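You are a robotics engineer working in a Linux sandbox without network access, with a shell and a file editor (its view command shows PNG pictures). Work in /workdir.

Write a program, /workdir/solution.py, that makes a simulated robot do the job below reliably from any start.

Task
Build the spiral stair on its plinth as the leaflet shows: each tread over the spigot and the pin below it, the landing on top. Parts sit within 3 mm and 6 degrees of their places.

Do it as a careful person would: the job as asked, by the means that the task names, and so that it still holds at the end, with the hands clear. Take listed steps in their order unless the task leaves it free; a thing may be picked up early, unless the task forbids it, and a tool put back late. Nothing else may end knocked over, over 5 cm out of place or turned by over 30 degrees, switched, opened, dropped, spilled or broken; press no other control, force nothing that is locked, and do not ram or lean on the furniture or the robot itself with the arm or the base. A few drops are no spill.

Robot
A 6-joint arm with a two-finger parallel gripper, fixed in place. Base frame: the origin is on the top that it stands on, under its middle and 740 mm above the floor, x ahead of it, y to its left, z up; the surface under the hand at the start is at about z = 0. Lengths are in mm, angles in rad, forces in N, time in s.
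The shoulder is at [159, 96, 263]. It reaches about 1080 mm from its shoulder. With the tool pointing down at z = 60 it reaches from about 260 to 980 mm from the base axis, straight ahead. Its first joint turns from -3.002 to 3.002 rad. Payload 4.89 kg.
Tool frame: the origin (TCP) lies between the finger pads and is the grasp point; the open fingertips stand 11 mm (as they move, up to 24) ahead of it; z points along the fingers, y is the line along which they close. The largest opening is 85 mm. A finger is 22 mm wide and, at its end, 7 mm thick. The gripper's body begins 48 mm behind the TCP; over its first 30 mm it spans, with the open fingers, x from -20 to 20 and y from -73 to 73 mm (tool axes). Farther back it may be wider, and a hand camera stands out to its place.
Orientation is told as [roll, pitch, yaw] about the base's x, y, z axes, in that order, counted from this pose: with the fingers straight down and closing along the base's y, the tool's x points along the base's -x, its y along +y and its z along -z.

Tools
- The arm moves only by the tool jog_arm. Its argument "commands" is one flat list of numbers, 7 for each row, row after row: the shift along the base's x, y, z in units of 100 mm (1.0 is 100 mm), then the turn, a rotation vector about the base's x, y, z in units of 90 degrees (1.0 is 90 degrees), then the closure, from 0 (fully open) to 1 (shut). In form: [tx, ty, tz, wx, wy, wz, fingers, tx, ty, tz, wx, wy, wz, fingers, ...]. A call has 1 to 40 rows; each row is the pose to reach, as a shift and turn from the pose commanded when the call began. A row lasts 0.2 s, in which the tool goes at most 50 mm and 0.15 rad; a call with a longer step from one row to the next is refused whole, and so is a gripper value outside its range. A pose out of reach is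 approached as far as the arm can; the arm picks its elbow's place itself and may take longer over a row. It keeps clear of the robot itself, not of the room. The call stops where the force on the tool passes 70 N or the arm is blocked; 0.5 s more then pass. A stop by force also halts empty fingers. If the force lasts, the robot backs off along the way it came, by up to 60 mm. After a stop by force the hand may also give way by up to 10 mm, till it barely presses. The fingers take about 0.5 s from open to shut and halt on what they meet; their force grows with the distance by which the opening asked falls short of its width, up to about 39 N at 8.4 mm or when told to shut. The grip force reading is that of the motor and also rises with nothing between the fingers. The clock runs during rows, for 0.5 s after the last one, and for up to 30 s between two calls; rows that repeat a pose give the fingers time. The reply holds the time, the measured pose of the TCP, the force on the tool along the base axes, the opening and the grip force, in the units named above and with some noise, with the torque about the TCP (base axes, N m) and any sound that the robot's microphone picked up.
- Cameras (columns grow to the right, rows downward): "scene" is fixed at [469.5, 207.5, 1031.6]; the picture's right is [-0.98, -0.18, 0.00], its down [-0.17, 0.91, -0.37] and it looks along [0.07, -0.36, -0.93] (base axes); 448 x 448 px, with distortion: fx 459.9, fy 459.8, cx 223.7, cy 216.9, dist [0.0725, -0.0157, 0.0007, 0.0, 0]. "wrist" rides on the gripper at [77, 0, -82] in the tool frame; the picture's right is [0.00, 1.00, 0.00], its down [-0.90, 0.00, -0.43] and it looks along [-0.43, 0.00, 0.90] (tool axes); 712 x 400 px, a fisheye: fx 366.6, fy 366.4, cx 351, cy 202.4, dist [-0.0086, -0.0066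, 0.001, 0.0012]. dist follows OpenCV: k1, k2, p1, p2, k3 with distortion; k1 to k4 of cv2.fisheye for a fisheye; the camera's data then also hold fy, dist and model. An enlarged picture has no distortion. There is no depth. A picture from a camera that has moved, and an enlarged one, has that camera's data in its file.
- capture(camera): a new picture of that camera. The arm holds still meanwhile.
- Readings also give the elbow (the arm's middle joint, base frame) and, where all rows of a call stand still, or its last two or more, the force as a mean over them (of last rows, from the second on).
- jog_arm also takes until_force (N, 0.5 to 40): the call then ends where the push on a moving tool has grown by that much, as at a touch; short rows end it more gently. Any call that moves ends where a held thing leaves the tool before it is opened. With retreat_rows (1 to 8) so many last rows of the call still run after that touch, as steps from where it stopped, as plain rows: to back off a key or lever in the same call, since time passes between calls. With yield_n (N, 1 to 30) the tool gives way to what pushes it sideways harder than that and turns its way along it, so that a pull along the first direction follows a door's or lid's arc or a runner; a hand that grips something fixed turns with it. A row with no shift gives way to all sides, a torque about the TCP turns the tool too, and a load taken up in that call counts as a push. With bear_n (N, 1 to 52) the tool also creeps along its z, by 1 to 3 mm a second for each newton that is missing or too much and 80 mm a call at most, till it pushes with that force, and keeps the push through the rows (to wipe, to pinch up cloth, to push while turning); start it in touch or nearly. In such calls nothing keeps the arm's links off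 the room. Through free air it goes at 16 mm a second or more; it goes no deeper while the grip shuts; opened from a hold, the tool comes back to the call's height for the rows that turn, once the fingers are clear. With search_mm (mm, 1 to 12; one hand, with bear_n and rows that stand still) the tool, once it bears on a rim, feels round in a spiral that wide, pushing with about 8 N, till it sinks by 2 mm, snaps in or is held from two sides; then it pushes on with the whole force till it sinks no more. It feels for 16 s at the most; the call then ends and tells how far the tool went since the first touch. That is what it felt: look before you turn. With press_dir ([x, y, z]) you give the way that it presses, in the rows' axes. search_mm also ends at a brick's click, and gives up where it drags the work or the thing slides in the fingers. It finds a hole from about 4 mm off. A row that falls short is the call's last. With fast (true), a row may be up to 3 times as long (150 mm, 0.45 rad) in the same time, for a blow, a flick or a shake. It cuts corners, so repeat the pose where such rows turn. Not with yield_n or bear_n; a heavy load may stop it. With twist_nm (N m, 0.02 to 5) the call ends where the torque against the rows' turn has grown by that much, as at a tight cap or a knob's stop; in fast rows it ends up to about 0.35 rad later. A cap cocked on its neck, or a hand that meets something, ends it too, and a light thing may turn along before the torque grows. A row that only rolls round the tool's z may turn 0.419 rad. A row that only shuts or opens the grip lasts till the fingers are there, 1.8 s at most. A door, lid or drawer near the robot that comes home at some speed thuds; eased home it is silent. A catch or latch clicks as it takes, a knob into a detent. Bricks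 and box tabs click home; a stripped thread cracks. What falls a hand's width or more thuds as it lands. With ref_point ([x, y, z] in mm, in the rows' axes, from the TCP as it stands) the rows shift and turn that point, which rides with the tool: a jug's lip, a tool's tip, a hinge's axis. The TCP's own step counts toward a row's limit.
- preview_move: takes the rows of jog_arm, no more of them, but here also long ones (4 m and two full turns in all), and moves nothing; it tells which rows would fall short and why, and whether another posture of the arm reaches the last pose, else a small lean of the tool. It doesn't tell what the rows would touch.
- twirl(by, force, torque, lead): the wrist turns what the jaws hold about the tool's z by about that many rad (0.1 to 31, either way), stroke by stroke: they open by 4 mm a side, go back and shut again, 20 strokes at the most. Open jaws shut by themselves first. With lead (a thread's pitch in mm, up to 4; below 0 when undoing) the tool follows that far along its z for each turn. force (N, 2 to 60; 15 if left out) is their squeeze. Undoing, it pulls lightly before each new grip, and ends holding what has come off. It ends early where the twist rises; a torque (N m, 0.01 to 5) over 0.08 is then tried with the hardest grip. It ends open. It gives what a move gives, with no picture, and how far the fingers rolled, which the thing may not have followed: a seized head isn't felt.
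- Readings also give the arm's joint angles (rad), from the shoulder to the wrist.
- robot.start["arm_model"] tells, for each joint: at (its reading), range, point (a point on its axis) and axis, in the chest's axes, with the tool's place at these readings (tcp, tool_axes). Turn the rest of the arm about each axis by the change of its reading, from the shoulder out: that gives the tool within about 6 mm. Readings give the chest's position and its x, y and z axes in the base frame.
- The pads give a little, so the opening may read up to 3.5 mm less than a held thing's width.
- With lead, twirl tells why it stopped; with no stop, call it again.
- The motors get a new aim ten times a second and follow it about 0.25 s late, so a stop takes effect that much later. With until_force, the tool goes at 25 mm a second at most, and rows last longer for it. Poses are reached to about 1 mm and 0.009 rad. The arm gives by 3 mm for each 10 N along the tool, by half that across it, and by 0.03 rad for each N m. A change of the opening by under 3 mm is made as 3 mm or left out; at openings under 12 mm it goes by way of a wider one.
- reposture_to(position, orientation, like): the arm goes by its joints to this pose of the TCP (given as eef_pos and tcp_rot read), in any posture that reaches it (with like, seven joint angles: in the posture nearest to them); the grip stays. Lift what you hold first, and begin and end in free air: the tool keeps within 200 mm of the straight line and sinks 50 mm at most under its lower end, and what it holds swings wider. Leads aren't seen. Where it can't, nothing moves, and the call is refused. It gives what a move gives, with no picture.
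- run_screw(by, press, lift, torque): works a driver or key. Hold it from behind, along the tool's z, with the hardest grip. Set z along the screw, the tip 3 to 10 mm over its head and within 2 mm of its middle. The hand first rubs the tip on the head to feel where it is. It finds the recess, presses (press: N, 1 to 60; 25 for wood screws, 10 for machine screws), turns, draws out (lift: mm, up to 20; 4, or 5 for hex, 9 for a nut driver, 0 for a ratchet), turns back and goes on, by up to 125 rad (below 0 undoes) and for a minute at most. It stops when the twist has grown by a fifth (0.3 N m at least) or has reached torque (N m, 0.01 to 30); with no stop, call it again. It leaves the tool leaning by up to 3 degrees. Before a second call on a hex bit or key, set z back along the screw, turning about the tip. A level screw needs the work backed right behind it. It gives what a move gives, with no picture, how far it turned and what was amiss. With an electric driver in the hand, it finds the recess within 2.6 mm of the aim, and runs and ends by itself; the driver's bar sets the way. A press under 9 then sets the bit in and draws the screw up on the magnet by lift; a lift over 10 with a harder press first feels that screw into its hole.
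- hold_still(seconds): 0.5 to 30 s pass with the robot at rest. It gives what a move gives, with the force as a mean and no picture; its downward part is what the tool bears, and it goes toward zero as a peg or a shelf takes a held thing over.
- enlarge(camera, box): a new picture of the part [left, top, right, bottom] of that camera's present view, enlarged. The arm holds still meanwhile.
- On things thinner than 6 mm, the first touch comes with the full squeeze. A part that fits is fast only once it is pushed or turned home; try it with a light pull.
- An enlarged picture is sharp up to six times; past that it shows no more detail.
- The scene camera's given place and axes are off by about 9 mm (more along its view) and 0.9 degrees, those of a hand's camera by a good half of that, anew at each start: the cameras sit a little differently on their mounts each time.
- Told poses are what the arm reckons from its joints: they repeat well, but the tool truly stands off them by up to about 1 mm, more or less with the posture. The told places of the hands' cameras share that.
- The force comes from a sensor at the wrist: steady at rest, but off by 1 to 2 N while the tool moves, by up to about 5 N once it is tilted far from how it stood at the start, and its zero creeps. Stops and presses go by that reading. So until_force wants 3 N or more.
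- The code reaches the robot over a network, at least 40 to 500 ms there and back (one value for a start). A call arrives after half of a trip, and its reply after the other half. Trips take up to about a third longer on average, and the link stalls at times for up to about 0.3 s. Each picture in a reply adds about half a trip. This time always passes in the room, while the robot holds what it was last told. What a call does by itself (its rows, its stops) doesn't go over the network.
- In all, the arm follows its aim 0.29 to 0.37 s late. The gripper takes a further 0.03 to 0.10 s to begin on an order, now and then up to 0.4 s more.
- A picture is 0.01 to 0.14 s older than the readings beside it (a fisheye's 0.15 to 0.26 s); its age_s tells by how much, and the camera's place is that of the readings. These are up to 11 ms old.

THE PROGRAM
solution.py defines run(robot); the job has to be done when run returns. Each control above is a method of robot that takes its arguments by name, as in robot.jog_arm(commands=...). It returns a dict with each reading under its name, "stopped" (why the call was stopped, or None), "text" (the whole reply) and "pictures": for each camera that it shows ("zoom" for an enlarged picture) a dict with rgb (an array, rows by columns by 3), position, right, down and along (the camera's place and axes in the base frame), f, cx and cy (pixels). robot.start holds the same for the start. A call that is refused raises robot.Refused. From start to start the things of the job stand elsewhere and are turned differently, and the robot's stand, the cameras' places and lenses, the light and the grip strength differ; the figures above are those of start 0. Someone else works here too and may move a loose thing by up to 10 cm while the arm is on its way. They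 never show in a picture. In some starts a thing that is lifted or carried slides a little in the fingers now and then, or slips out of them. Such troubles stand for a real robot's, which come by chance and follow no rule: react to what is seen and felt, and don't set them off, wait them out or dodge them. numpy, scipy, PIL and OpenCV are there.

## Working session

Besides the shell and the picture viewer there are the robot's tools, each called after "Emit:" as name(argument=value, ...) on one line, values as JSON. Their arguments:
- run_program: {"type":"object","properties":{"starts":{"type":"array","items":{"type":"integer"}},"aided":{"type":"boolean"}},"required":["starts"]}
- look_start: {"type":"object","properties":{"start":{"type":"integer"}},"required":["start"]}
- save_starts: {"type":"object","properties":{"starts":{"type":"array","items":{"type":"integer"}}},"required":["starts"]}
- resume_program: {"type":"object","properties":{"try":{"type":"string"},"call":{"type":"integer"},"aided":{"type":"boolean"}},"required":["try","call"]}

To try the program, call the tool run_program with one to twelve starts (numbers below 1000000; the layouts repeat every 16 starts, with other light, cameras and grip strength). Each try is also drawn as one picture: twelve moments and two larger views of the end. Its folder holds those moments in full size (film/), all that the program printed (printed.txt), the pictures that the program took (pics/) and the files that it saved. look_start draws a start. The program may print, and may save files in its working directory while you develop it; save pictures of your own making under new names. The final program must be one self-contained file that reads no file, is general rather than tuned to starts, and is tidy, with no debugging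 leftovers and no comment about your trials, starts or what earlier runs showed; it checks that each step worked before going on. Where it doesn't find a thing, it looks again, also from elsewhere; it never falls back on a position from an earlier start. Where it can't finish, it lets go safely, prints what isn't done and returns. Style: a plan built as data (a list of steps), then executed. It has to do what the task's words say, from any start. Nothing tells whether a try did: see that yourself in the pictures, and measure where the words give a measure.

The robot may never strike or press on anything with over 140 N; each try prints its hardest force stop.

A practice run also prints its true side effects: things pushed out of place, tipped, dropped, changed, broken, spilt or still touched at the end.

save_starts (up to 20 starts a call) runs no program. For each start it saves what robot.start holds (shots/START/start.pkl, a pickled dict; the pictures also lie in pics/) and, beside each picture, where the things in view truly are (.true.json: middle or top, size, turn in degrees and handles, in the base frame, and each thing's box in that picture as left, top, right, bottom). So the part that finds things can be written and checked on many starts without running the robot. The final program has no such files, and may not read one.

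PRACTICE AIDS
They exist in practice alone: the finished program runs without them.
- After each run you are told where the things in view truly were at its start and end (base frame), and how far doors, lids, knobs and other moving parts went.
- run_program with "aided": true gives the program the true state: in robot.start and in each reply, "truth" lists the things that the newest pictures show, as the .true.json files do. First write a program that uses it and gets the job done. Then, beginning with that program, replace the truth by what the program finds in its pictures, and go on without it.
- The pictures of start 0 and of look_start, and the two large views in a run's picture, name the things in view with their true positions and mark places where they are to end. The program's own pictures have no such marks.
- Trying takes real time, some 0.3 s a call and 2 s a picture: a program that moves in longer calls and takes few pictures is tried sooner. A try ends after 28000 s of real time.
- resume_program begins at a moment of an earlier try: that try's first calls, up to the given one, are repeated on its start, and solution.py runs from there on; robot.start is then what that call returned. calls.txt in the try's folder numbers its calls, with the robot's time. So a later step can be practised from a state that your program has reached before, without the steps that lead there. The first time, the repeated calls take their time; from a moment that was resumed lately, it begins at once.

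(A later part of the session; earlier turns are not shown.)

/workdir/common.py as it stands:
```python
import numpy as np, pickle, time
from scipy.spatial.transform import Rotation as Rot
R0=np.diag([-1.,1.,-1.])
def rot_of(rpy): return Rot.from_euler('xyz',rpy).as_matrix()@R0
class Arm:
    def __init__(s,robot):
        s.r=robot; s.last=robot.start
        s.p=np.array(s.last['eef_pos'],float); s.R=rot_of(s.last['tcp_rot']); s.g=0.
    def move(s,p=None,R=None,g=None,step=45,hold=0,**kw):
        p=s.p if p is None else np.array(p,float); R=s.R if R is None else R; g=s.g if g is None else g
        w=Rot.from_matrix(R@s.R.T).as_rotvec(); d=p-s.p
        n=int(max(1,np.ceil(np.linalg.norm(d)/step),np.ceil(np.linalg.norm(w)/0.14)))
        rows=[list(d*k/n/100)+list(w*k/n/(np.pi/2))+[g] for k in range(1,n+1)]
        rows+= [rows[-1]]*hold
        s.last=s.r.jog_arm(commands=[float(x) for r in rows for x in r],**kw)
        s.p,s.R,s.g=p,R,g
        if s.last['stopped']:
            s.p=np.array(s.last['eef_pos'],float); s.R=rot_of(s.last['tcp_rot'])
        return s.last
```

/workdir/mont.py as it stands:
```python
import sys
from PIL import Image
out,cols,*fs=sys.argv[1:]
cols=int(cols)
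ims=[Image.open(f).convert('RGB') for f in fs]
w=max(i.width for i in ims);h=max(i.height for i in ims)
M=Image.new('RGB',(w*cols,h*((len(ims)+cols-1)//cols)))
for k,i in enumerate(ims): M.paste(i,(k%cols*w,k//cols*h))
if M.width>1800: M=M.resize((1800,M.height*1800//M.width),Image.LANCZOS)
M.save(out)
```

View /workdir/pics/a.png

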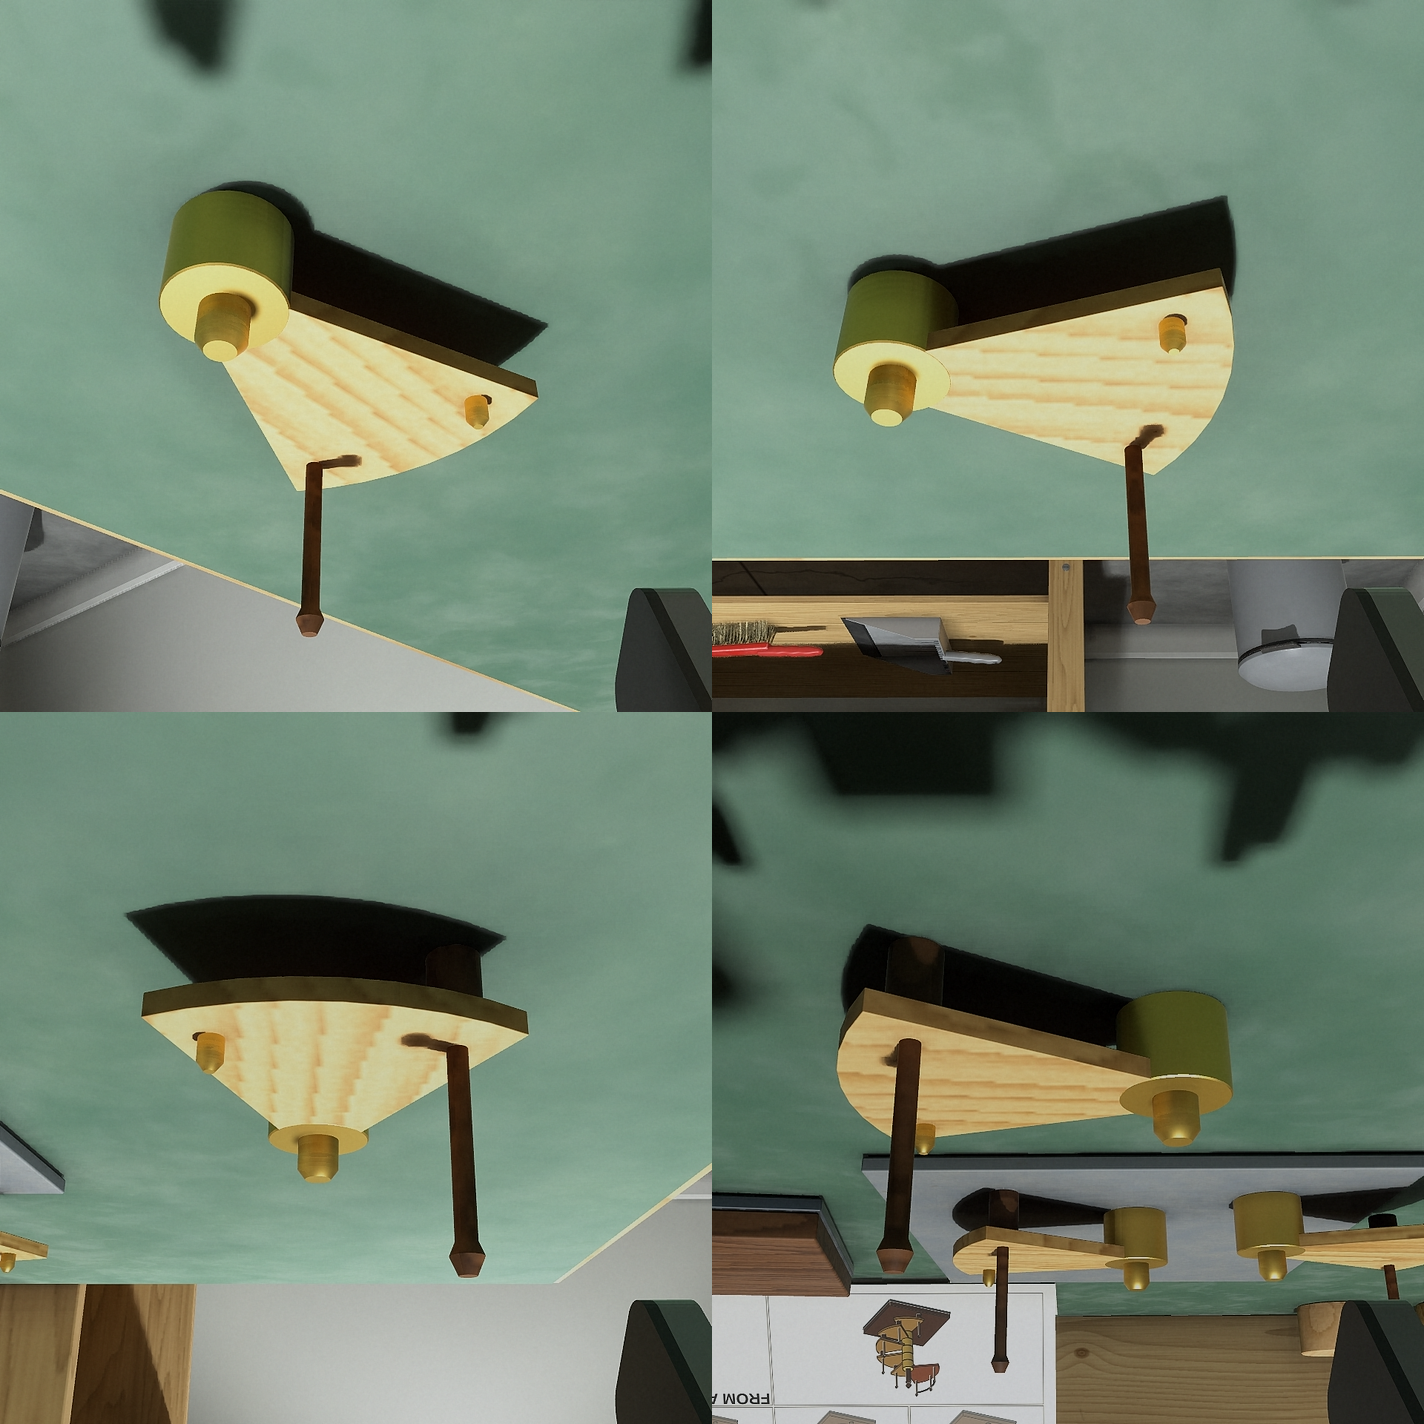

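View /workdir/pics/b.png

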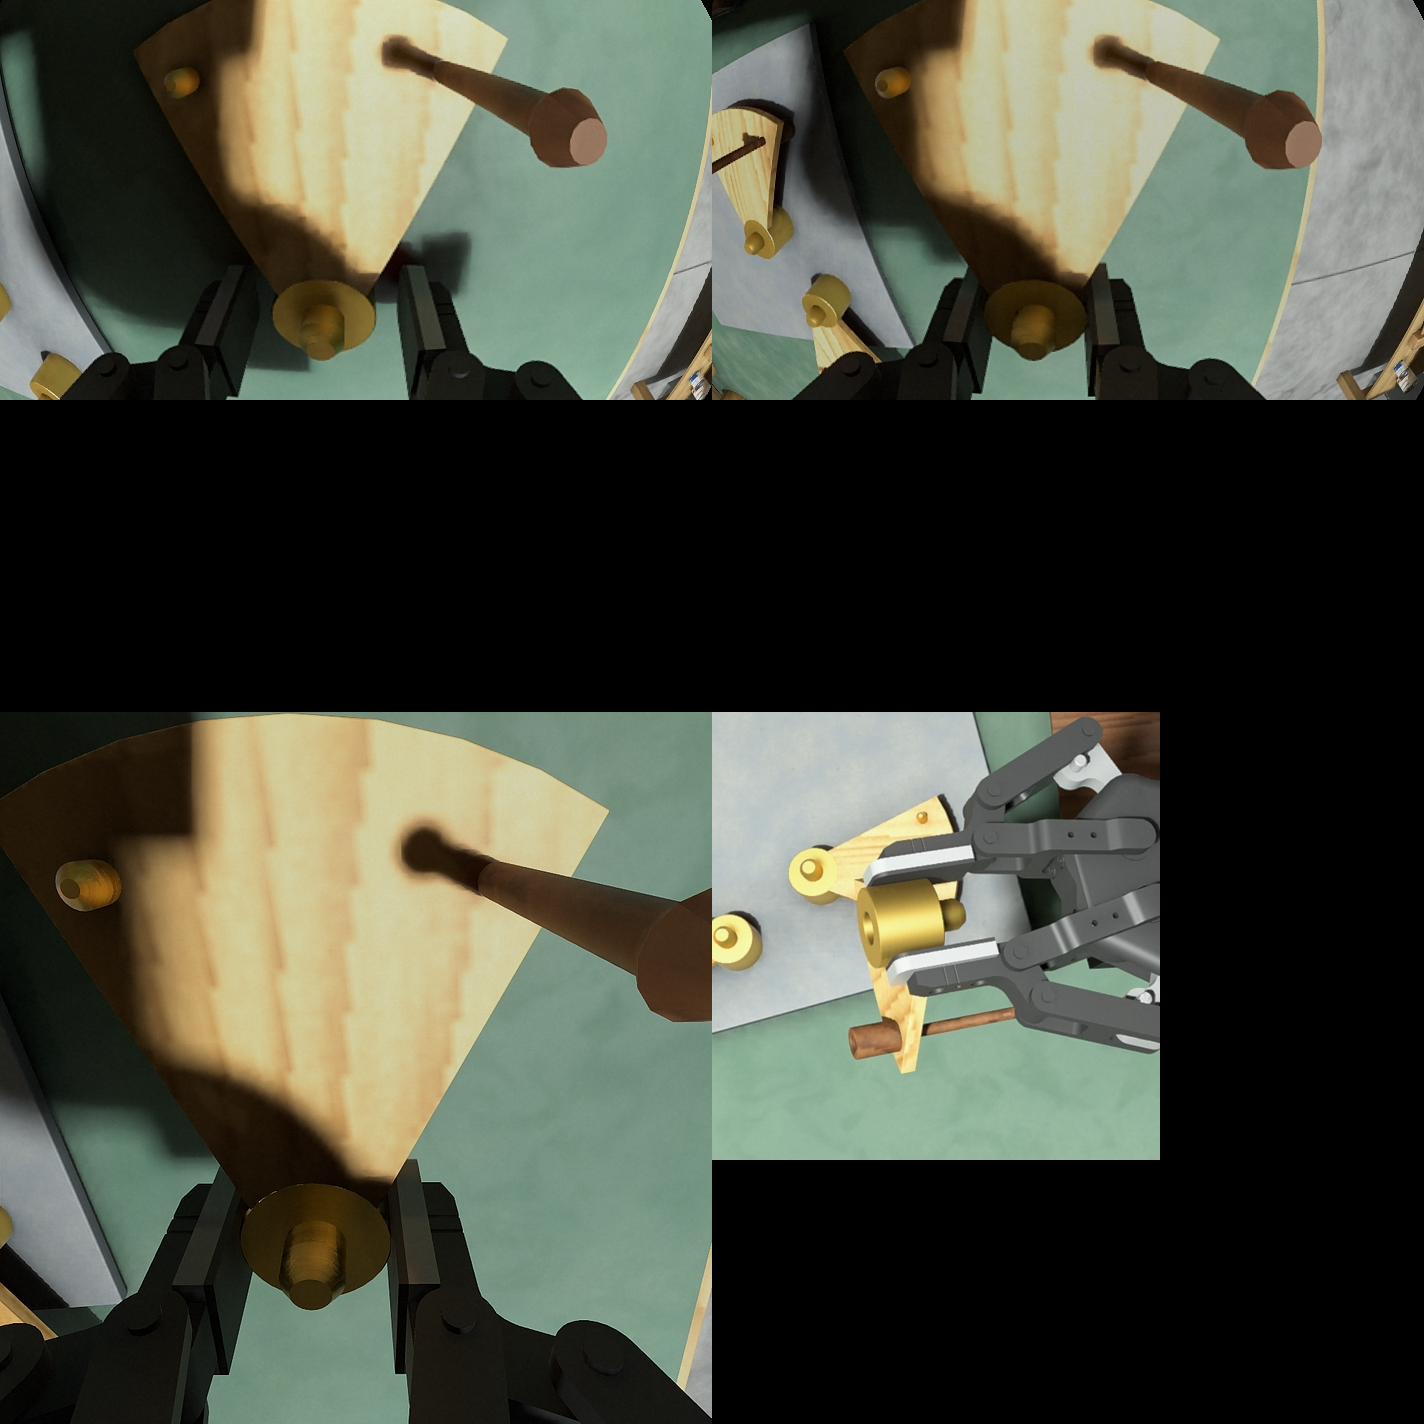

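```bash
mkdir -p /workdir/src; cd /workdir; cat > src/p1_geometry.py <<'E'
# ---------------------------------------------------------------- poses

UP = np.array([0.0, 0.0, 1.0])
FINGERS_DOWN = np.diag([-1.0, 1.0, -1.0])


def pose(rotation=None, position=(0.0, 0.0, 0.0)):
    matrix = np.eye(4)
    if rotation is not None:
        matrix[:3, :3] = rotation
    matrix[:3, 3] = position
    return matrix


def turn(vector):
    return cv2.Rodrigues(np.asarray(vector, float))[0]


def turn_vector(rotation):
    return Rotation.from_matrix(rotation).as_rotvec()


def about_z(angle):
    return turn(UP * angle)


def inverse(matrix):
    return pose(matrix[:3, :3].T, -matrix[:3, :3].T @ matrix[:3, 3])


def apply(matrix, points):
    return np.asarray(points, float) @ matrix[:3, :3].T + matrix[:3, 3]


def shifted(matrix, offset):
    return pose(matrix[:3, :3], matrix[:3, 3] + offset)


def nudged(matrix, change):
    """The pose shifted by change[:3] and turned about its own origin by change[3:]."""
    return pose(turn(change[3:]) @ matrix[:3, :3], matrix[:3, 3] + change[:3])


def heading(matrix):
    return np.arctan2(matrix[1, 0], matrix[0, 0])


def lean(matrix):
    return np.arccos(np.clip(matrix[2, 2], -1.0, 1.0))


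def difference(first, second):
    """Distance and angle between two poses."""
    return norm(first[:3, 3] - second[:3, 3]), norm(turn_vector(first[:3, :3] @ second[:3, :3].T))


def unit(vectors):
    return vectors / np.maximum(norm(vectors, axis=-1, keepdims=True), 1e-9)


def wrap(angle):
    return (angle + np.pi) % (2 * np.pi) - np.pi


def polar(radius, angle, height=0.0):
    radius, angle, height = np.broadcast_arrays(radius, angle, height)
    return np.stack([radius * np.cos(angle), radius * np.sin(angle), height], -1)


def box_corners(xs, ys, zs):
    return np.array([[x, y, z] for x in xs for y in ys for z in zs], float)


# ---------------------------------------------------------------- shapes

class Shape:
    """A rigid thing as a set of convex solids, with the edges that a camera may see of it."""

    def __init__(self, name):
        self.name = name
        self.solids, self.planes = [], []
        self.creases = np.zeros((0, 6))      # point, direction
        self.flanks = np.zeros((0, 5))       # point on an upright axis, radius, slope

    def solid(self, corners):
        self.solids.append(corners)
        self.planes.append(np.unique(ConvexHull(corners).equations.round(5), axis=0))
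        return self

    def crease(self, start, end, spacing=2.0):
        count = max(1, round(norm(end - start) / spacing))
        points = start + np.outer((np.arange(count) + 0.5) / count, end - start)
        self.creases = np.vstack([self.creases, np.c_[points, np.tile(unit(end - start), (count, 1))]])
        return self

    def slab(self, outline, low, high, spacing=2.0):
        for level in (low, high):
            for start, end in zip(outline, np.roll(outline, -1, 0)):
                self.crease(start + UP * level, end + UP * level, spacing)
        return self.solid(np.vstack([outline + UP * low, outline + UP * high]))

    def turned(self, centre, profile, rims=(), spacing=1.5):
        """A turned piece from its (radius, height) profile; rims lists the profile's sharp corners."""
        around = np.linspace(0, 2 * np.pi, 16, endpoint=False)
        for (r0, z0), (r1, z1) in zip(profile, profile[1:]):
            count = max(1, round((z1 - z0) / spacing))
            part = (np.arange(count) + 0.5) / count
            axis = centre + np.outer(z0 + part * (z1 - z0), UP)
            slope = np.full(count, (r1 - r0) / (z1 - z0))
            self.flanks = np.vstack([self.flanks, np.c_[axis, r0 + part * (r1 - r0), slope]])
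        for radius, height in (profile[i] for i in rims):
            angles = np.linspace(0, 2 * np.pi, max(10, round(2 * np.pi * radius / spacing)), endpoint=False)
            ring = np.c_[centre + polar(radius, angles, height), polar(1.0, angles + np.pi / 2)]
            self.creases = np.vstack([self.creases, ring])
        return self.solid(np.vstack([centre + polar(r, around, z) for r, z in profile]))

    def edges(self, eye):
        """Points and directions of the creases and of the outlines as seen from the eye."""
        axis, radius, slope = self.flanks[:, :3], self.flanks[:, 3], self.flanks[:, 4]
        sight = eye - axis
        cosine = (radius + slope * sight[:, 2]) / np.maximum(norm(sight[:, :2], axis=1), 1e-6)
        found = [self.creases]
        for side in (-1, 1):
            angle = np.arctan2(sight[:, 1], sight[:, 0]) + side * np.arccos(np.clip(cosine, -1, 1))
            outline = np.c_[axis + polar(radius, angle), unit(polar(slope, angle, 1.0))]
            found.append(outline[abs(cosine) < 0.95])
        found = np.vstack(found)
        return found[:, :3], found[:, 3:]

    def hides(self, points, eye, margin):
        """Which points lie behind or inside the shape, grown by the margin."""
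        hidden = np.zeros(len(points), bool)
        for planes in self.planes:
            start = points @ planes[:, :3].T + planes[:, 3] - margin
            rate = (eye - points) @ planes[:, :3].T + 1e-9
            crossing = -start / rate
            enter = np.where(rate < 0, crossing, 0.0).max(1)
            leave = np.where(rate > 0, crossing, 1.0).min(1)
            hidden |= np.maximum(enter, 0.0) < np.minimum(leave, 1.0)
        return hidden
E
cat > src/p0_head.py <<'E'
import cv2
import numpy as np
from numpy.linalg import norm
from scipy.spatial import ConvexHull
from scipy.spatial.transform import Rotation

E
cat > tri.py <<'E'
import pickle,numpy as np,json
from scipy.optimize import least_squares
o=pickle.load(open('runs/004_start7/out.pkl','rb'))
def ray(p,u,v):
    d=p['along']+p['right']*(u-p['cx'])/p['f']+p['down']*(v-p['cy'])/p['f']; return np.array(p['position']),d/np.linalg.norm(d)
def tri(obs):
    A=np.zeros((3,3));b=np.zeros(3)
    for p,u,v in obs:
        c,d=ray(p,u,v);M=np.eye(3)-np.outer(d,d);A+=M;b+=M@c
    return np.linalg.solve(A,b).round(1)
P=[o[i][2] for i in (5,6,7,8)]
off=[(0,0),(712,0),(0,712),(712,712)]
pts=dict(spig=[(220,351),(886,418),(318,1180),(1176,1142)],pin=[(477,426),(1174,351),(210,1072),(926,1153)],bal=[(310,633),(1142,622),(468,1274),(896,1272)],c1=[(538,396),(1225,287),(141,1015),None],c2=[(297,490),(1155,474),(528,1034),(862,1012)])
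for k,v in pts.items():
    print(k,tri([(p,x[0]-f[0],x[1]-f[1]) for p,x,f in zip(P,v,off) if x]))
o=pickle.load(open('runs/003_start2/out.pkl','rb'))
P=[o[-2]['pictures']['zoom'],o[-1]['pictures']['zoom']]
off=[(0,712),(712,712)]
pts=dict(top=[(540,1143),(1122,1347)],hub=[(489,1035),(1108,1198)],b1=[(212,938),(1306,1064)],b2=[(191,1163),(1066,1022)],b3=[(312,1326),(861,1134)],c1=[(218,834),(1314,970)],c2=[(314,1256),(848,1047)],f1=[(247,897),(1208,959)])
for k,v in pts.items():
    print(k,tri([(p,x[0]-f[0],x[1]-f[1]) for p,x,f in zip(P,v,off) if x]))
E
python tri.py
cat common.py > solution.py; cat >> solution.py <<'E'
def run(robot):
    a=Arm(robot); out=[]
    def Z(b,c='wrist',tag=''):
        r=robot.enlarge(camera=c,box=b); out.append((tag,{k:v for k,v in a.last.items() if k!='pictures'},r['pictures']['zoom'],r.get('truth')))
    def C(tag=''):
        r=robot.capture(camera='wrist'); out.append((tag,{k:v for k,v in a.last.items() if k!='pictures'},r['pictures']['wrist'],r.get('truth')))
    def view(P,yaw,tilt,dist,tag,half=140):
        R=rot_of([0,-tilt,yaw]); al=R@np.array([-.43,0,.903])
        p=np.array(P)-al*dist-R@np.array([77,0,-82])
        r=a.move(p,R,hold=1); print(tag,r['eef_pos'],r['stopped'],r['joint angles'])
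        Z([351-half,190-half,351+half,190+half],tag=tag)
    T=[511,-240,25]
    for y in (-2.4,-1.2,0,1.2,2.2): view(T,y,0,190,'ptop',170)
    for y in (2.2,0,-1.57):
        a.move([511,-240,200],rot_of([0,0,y]))
        view(T,y,0.6 if y<1 else 0.3,220,'pside',170)
        a.move(a.p+[0,0,100])
    T=[238,-309,45]
    a.move([300,-309,220],rot_of([0,0,0]))
    for y in (1.2,0,-1.2,-2.4,-3.6): view(T,y,0,210,'ltop')
    for y in (-3.3,-2.4,-1.8):
        a.move([238,-309,220],rot_of([0,0,y]))
        view(T,y,0.55,240,'lside')
        a.move(a.p+[0,0,100])
    a.move([500,-50,220],rot_of([0,0,-1.57]))
    view([510,-500,130],-1.57,.7,300,'leaf',190)
    for b in ([150,0,350,200],[350,0,550,200],[150,170,350,370],[350,170,550,370]): Z(b,tag='leaf')
    a.move([550,50,200],rot_of([0,0,0]))
    for g in (0,.2,.4,.6,.8,1):
        r=a.move([550,50,45],g=g,hold=5); C('open'); w=r['grip_width']
        r=a.move([550,50,0],step=2,until_force=4); print(g,w,r['eef_pos'],r['ft_force'],r['stopped'])
        if g==0: print(r['text'])
        a.move([550,50,45])
    pickle.dump(out,open('out.pkl','wb'))
E
```

```text
spig [755.9 -10.3  41.4]
pin [684.3 -28.6  35.7]
bal [691.1  27.4  80.5]
c1 [679.4 -44.5  28.1]
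c2 [683.4  43.3  27.6]
top [ 222.4 -385.6   84.2]
hub [ 222.8 -385.5   20.8]
b1 [ 161.3 -349.9   72.1]
b2 [ 152.9 -397.2   71.5]
b3 [ 176.9 -439.7   72.4]
c1 [ 155.  -335.3   23.3]
c2 [ 174.9 -454.6   24.1]
f1 [ 157.9 -355.4   -6.4]
```

Emit:
run_program(starts=[15], aided=true)

```text
start 15: the program ran to its end; ended at 139 s after 77 calls; force stops 0; side effects: none; picture: runs/005_start15/film.png
truly, at the start (base frame, mm): stair plinth middle [511.0, -269.0, 17.0], turned 172.0 degrees; stair tread middle [817.0, -187.0, 46.0], turned -90.0 degrees; stair tread middle [738.0, 5.0, 38.0], turned 87.0 degrees; stair tread middle [839.0, -331.0, 46.0], turned -15.0 degrees; stair tread middle [323.0, -187.0, 46.0], turned -85.0 degrees; stair tread middle [202.0, -187.0, 46.0], turned -92.0 degrees; stair landing middle [238.0, -309.0, 52.0], turned 94.0 degrees
truly, at the end (base frame, mm): stair plinth middle [511.0, -269.0, 17.0], turned 172.0 degrees; stair tread middle [817.0, -187.0, 46.0], turned -90.0 degrees; stair tread middle [738.0, 5.0, 38.0], turned 87.0 degrees; stair tread middle [839.0, -331.0, 46.0], turned -15.0 degrees; stair tread middle [323.0, -187.0, 46.0], turned -85.0 degrees; stair tread middle [202.0, -187.0, 46.0], turned -92.0 degrees; stair landing middle [238.0, -309.0, 52.0], turned 94.0 degrees; tread board middle [755.0, -260.0, 4.0], turned 180.0 degrees; landing board middle [265.0, -260.0, 4.0], turned 180.0 degrees
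114.4] None [-0.754, 0.361, 0.0, 2.096, 2.457, 1.573, -2.957]
pside [541.3, -281.4, 131.4] None [-0.791, 0.504, 0.0, 1.735, 1.943, 1.527, -2.998]
pside [430.5, -240.1, 111.2] None [-1.208, 0.291, 0.0, 2.623, 3.15, 1.018, -1.143]
pside [511.0, -159.1, 111.4] None [-0.351, 0.436, 0.0, 2.3, 2.967, 2.133, 1.155]
ltop [233.1, -321.0, 152.7] None [-1.454, -0.051, 0.0, 2.464, 2.414, 1.569, -2.653]
ltop [224.7, -308.6, 152.0] None [-1.475, -0.093, 0.0, 2.505, 2.417, 1.569, -1.477]
ltop [233.0, -296.4, 153.1] None [-1.442, -0.112, 0.0, 2.519, 2.409, 1.571, -0.244]
ltop [247.2, -299.6, 152.7] None [-1.401, -0.082, 0.0, 2.492, 2.412, 1.569, 1.002]
ltop [250.0, -314.7, 152.2] None [-1.401, -0.042, 0.0, 2.457, 2.414, 1.569, 2.196]
lside [329.5, -323.1, 146.2] None [-0.974, 0.319, 0.0, 2.032, 1.955, 1.965, 2.403]
lside [306.5, -246.5, 146.4] None [-0.805, 0.101, 0.0, 2.482, 2.571, 2.124, 1.593]
lside [254.4, -236.3, 160.9] None [-1.112, -0.188, 0.0, 2.784, 2.944, 1.84, 0.637]
leaf [505.2, -355.9, 256.2] None [-0.735, 0.223, 0.0, 2.077, 2.726, 1.995, 0.742]
0 85.2 [546.1, 32.3, 15.0] [0.4, 0.2, 0.3] None
clock: 98.8
eef_pos: [546.1, 32.3, 15.0]
tcp_rot: [0.0, 0.106, -0.004]
ft_force: [0.4, 0.2, 0.3]
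wrist_torque: [-0.01, 0.04, 0.04]
grip_width: 85.2
finger_force: 0.0
joint angles: [-0.201, 0.569, 0.0, 2.135, 2.599, 1.592, -0.197]
elbow: [286.1, -39.1, 621.1]
joints allow a turn about the tool's z of: [3.142, -2.793]
chest position: [0.0, 0.0, 263.0]
chest axes: [[1.0, 0.0, 0.0], [0.0, 1.0, 0.0], [0.0, 0.0, 1.0]]
0.2 68.0 [546.1, 32.2, 18.0] [0.4, -0.1, 0.6] stopped in row 23: the force on the tool changed by as much as was asked; the commanded pose now lies on the row's line, as far along as the tool got
0.4 51.2 [549.4, 50.3, 21.9] [0.1, -0.4, 1.0] stopped in row 14: the force on the tool changed by as much as was asked; the commanded pose now lies on the row's line, as far along as the tool got
0.6 34.0 [549.7, 50.1, 24.2] [0.1, -0.1, 0.6] stopped in row 13: the force on the tool changed by as much as was asked; the commanded pose now lies on the row's line, as far along as the tool got
0.8 17.2 [550.6, 49.9, 25.5] [0.6, -0.3, 0.4] stopped in row 12: the force on the tool changed by as much as was asked; the commanded pose now lies on the row's line, as far along as the tool got
1 0.0 [549.7, 50.0, 25.1] [0.2, -0.2, 0.5] stopped in row 12: the force on the tool changed by as much as was asked; the commanded pose now lies on the row's line, as far along as the tool got
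```

```bash
cd /workdir; python -c "
import pickle
from PIL import Image
o=pickle.load(open('runs/005_start15/out.pkl','rb'))
for i,x in enumerate(o):
    print(i,x[0],x[1]['eef_pos'],end='; '); Image.fromarray(x[2]['rgb']).save(f'pics/e{i}.png')
"; python mont.py pics/a.png 3 pics/e6.png pics/e7.png pics/e13.png pics/e15.png pics/e17.png pics/e18.png
```

```text
0 ptop [514.4, -237.0, 114.8]; 1 ptop [509.4, -235.5, 114.9]; 2 ptop [506.5, -239.5, 114.5]; 3 ptop [508.8, -244.3, 114.6]; 4 ptop [514.1, -243.3, 114.4]; 5 pside [541.3, -281.4, 131.4]; 6 pside [430.5, -240.1, 111.2]; 7 pside [511.0, -159.1, 111.4]; 8 ltop [233.1, -321.0, 152.7]; 9 ltop [224.7, -308.6, 152.0]; 10 ltop [233.0, -296.4, 153.1]; 11 ltop [247.2, -299.6, 152.7]; 12 ltop [250.0, -314.7, 152.2]; 13 lside [329.5, -323.1, 146.2]; 14 lside [306.5, -246.5, 146.4]; 15 lside [254.4, -236.3, 160.9]; 16 leaf [505.2, -355.9, 256.2]; 17 leaf [505.2, -355.9, 256.2]; 18 leaf [505.2, -355.9, 256.2]; 19 leaf [505.2, -355.9, 256.2]; 20 leaf [505.2, -355.9, 256.2]; 21 open [545.4, 32.4, 60.0]; 22 open [545.4, 32.4, 60.0]; 23 open [549.2, 50.3, 45.0]; 24 open [550.2, 50.3, 44.5]; 25 open [550.3, 49.9, 44.8]; 26 open [549.4, 50.0, 45.0]; 
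```

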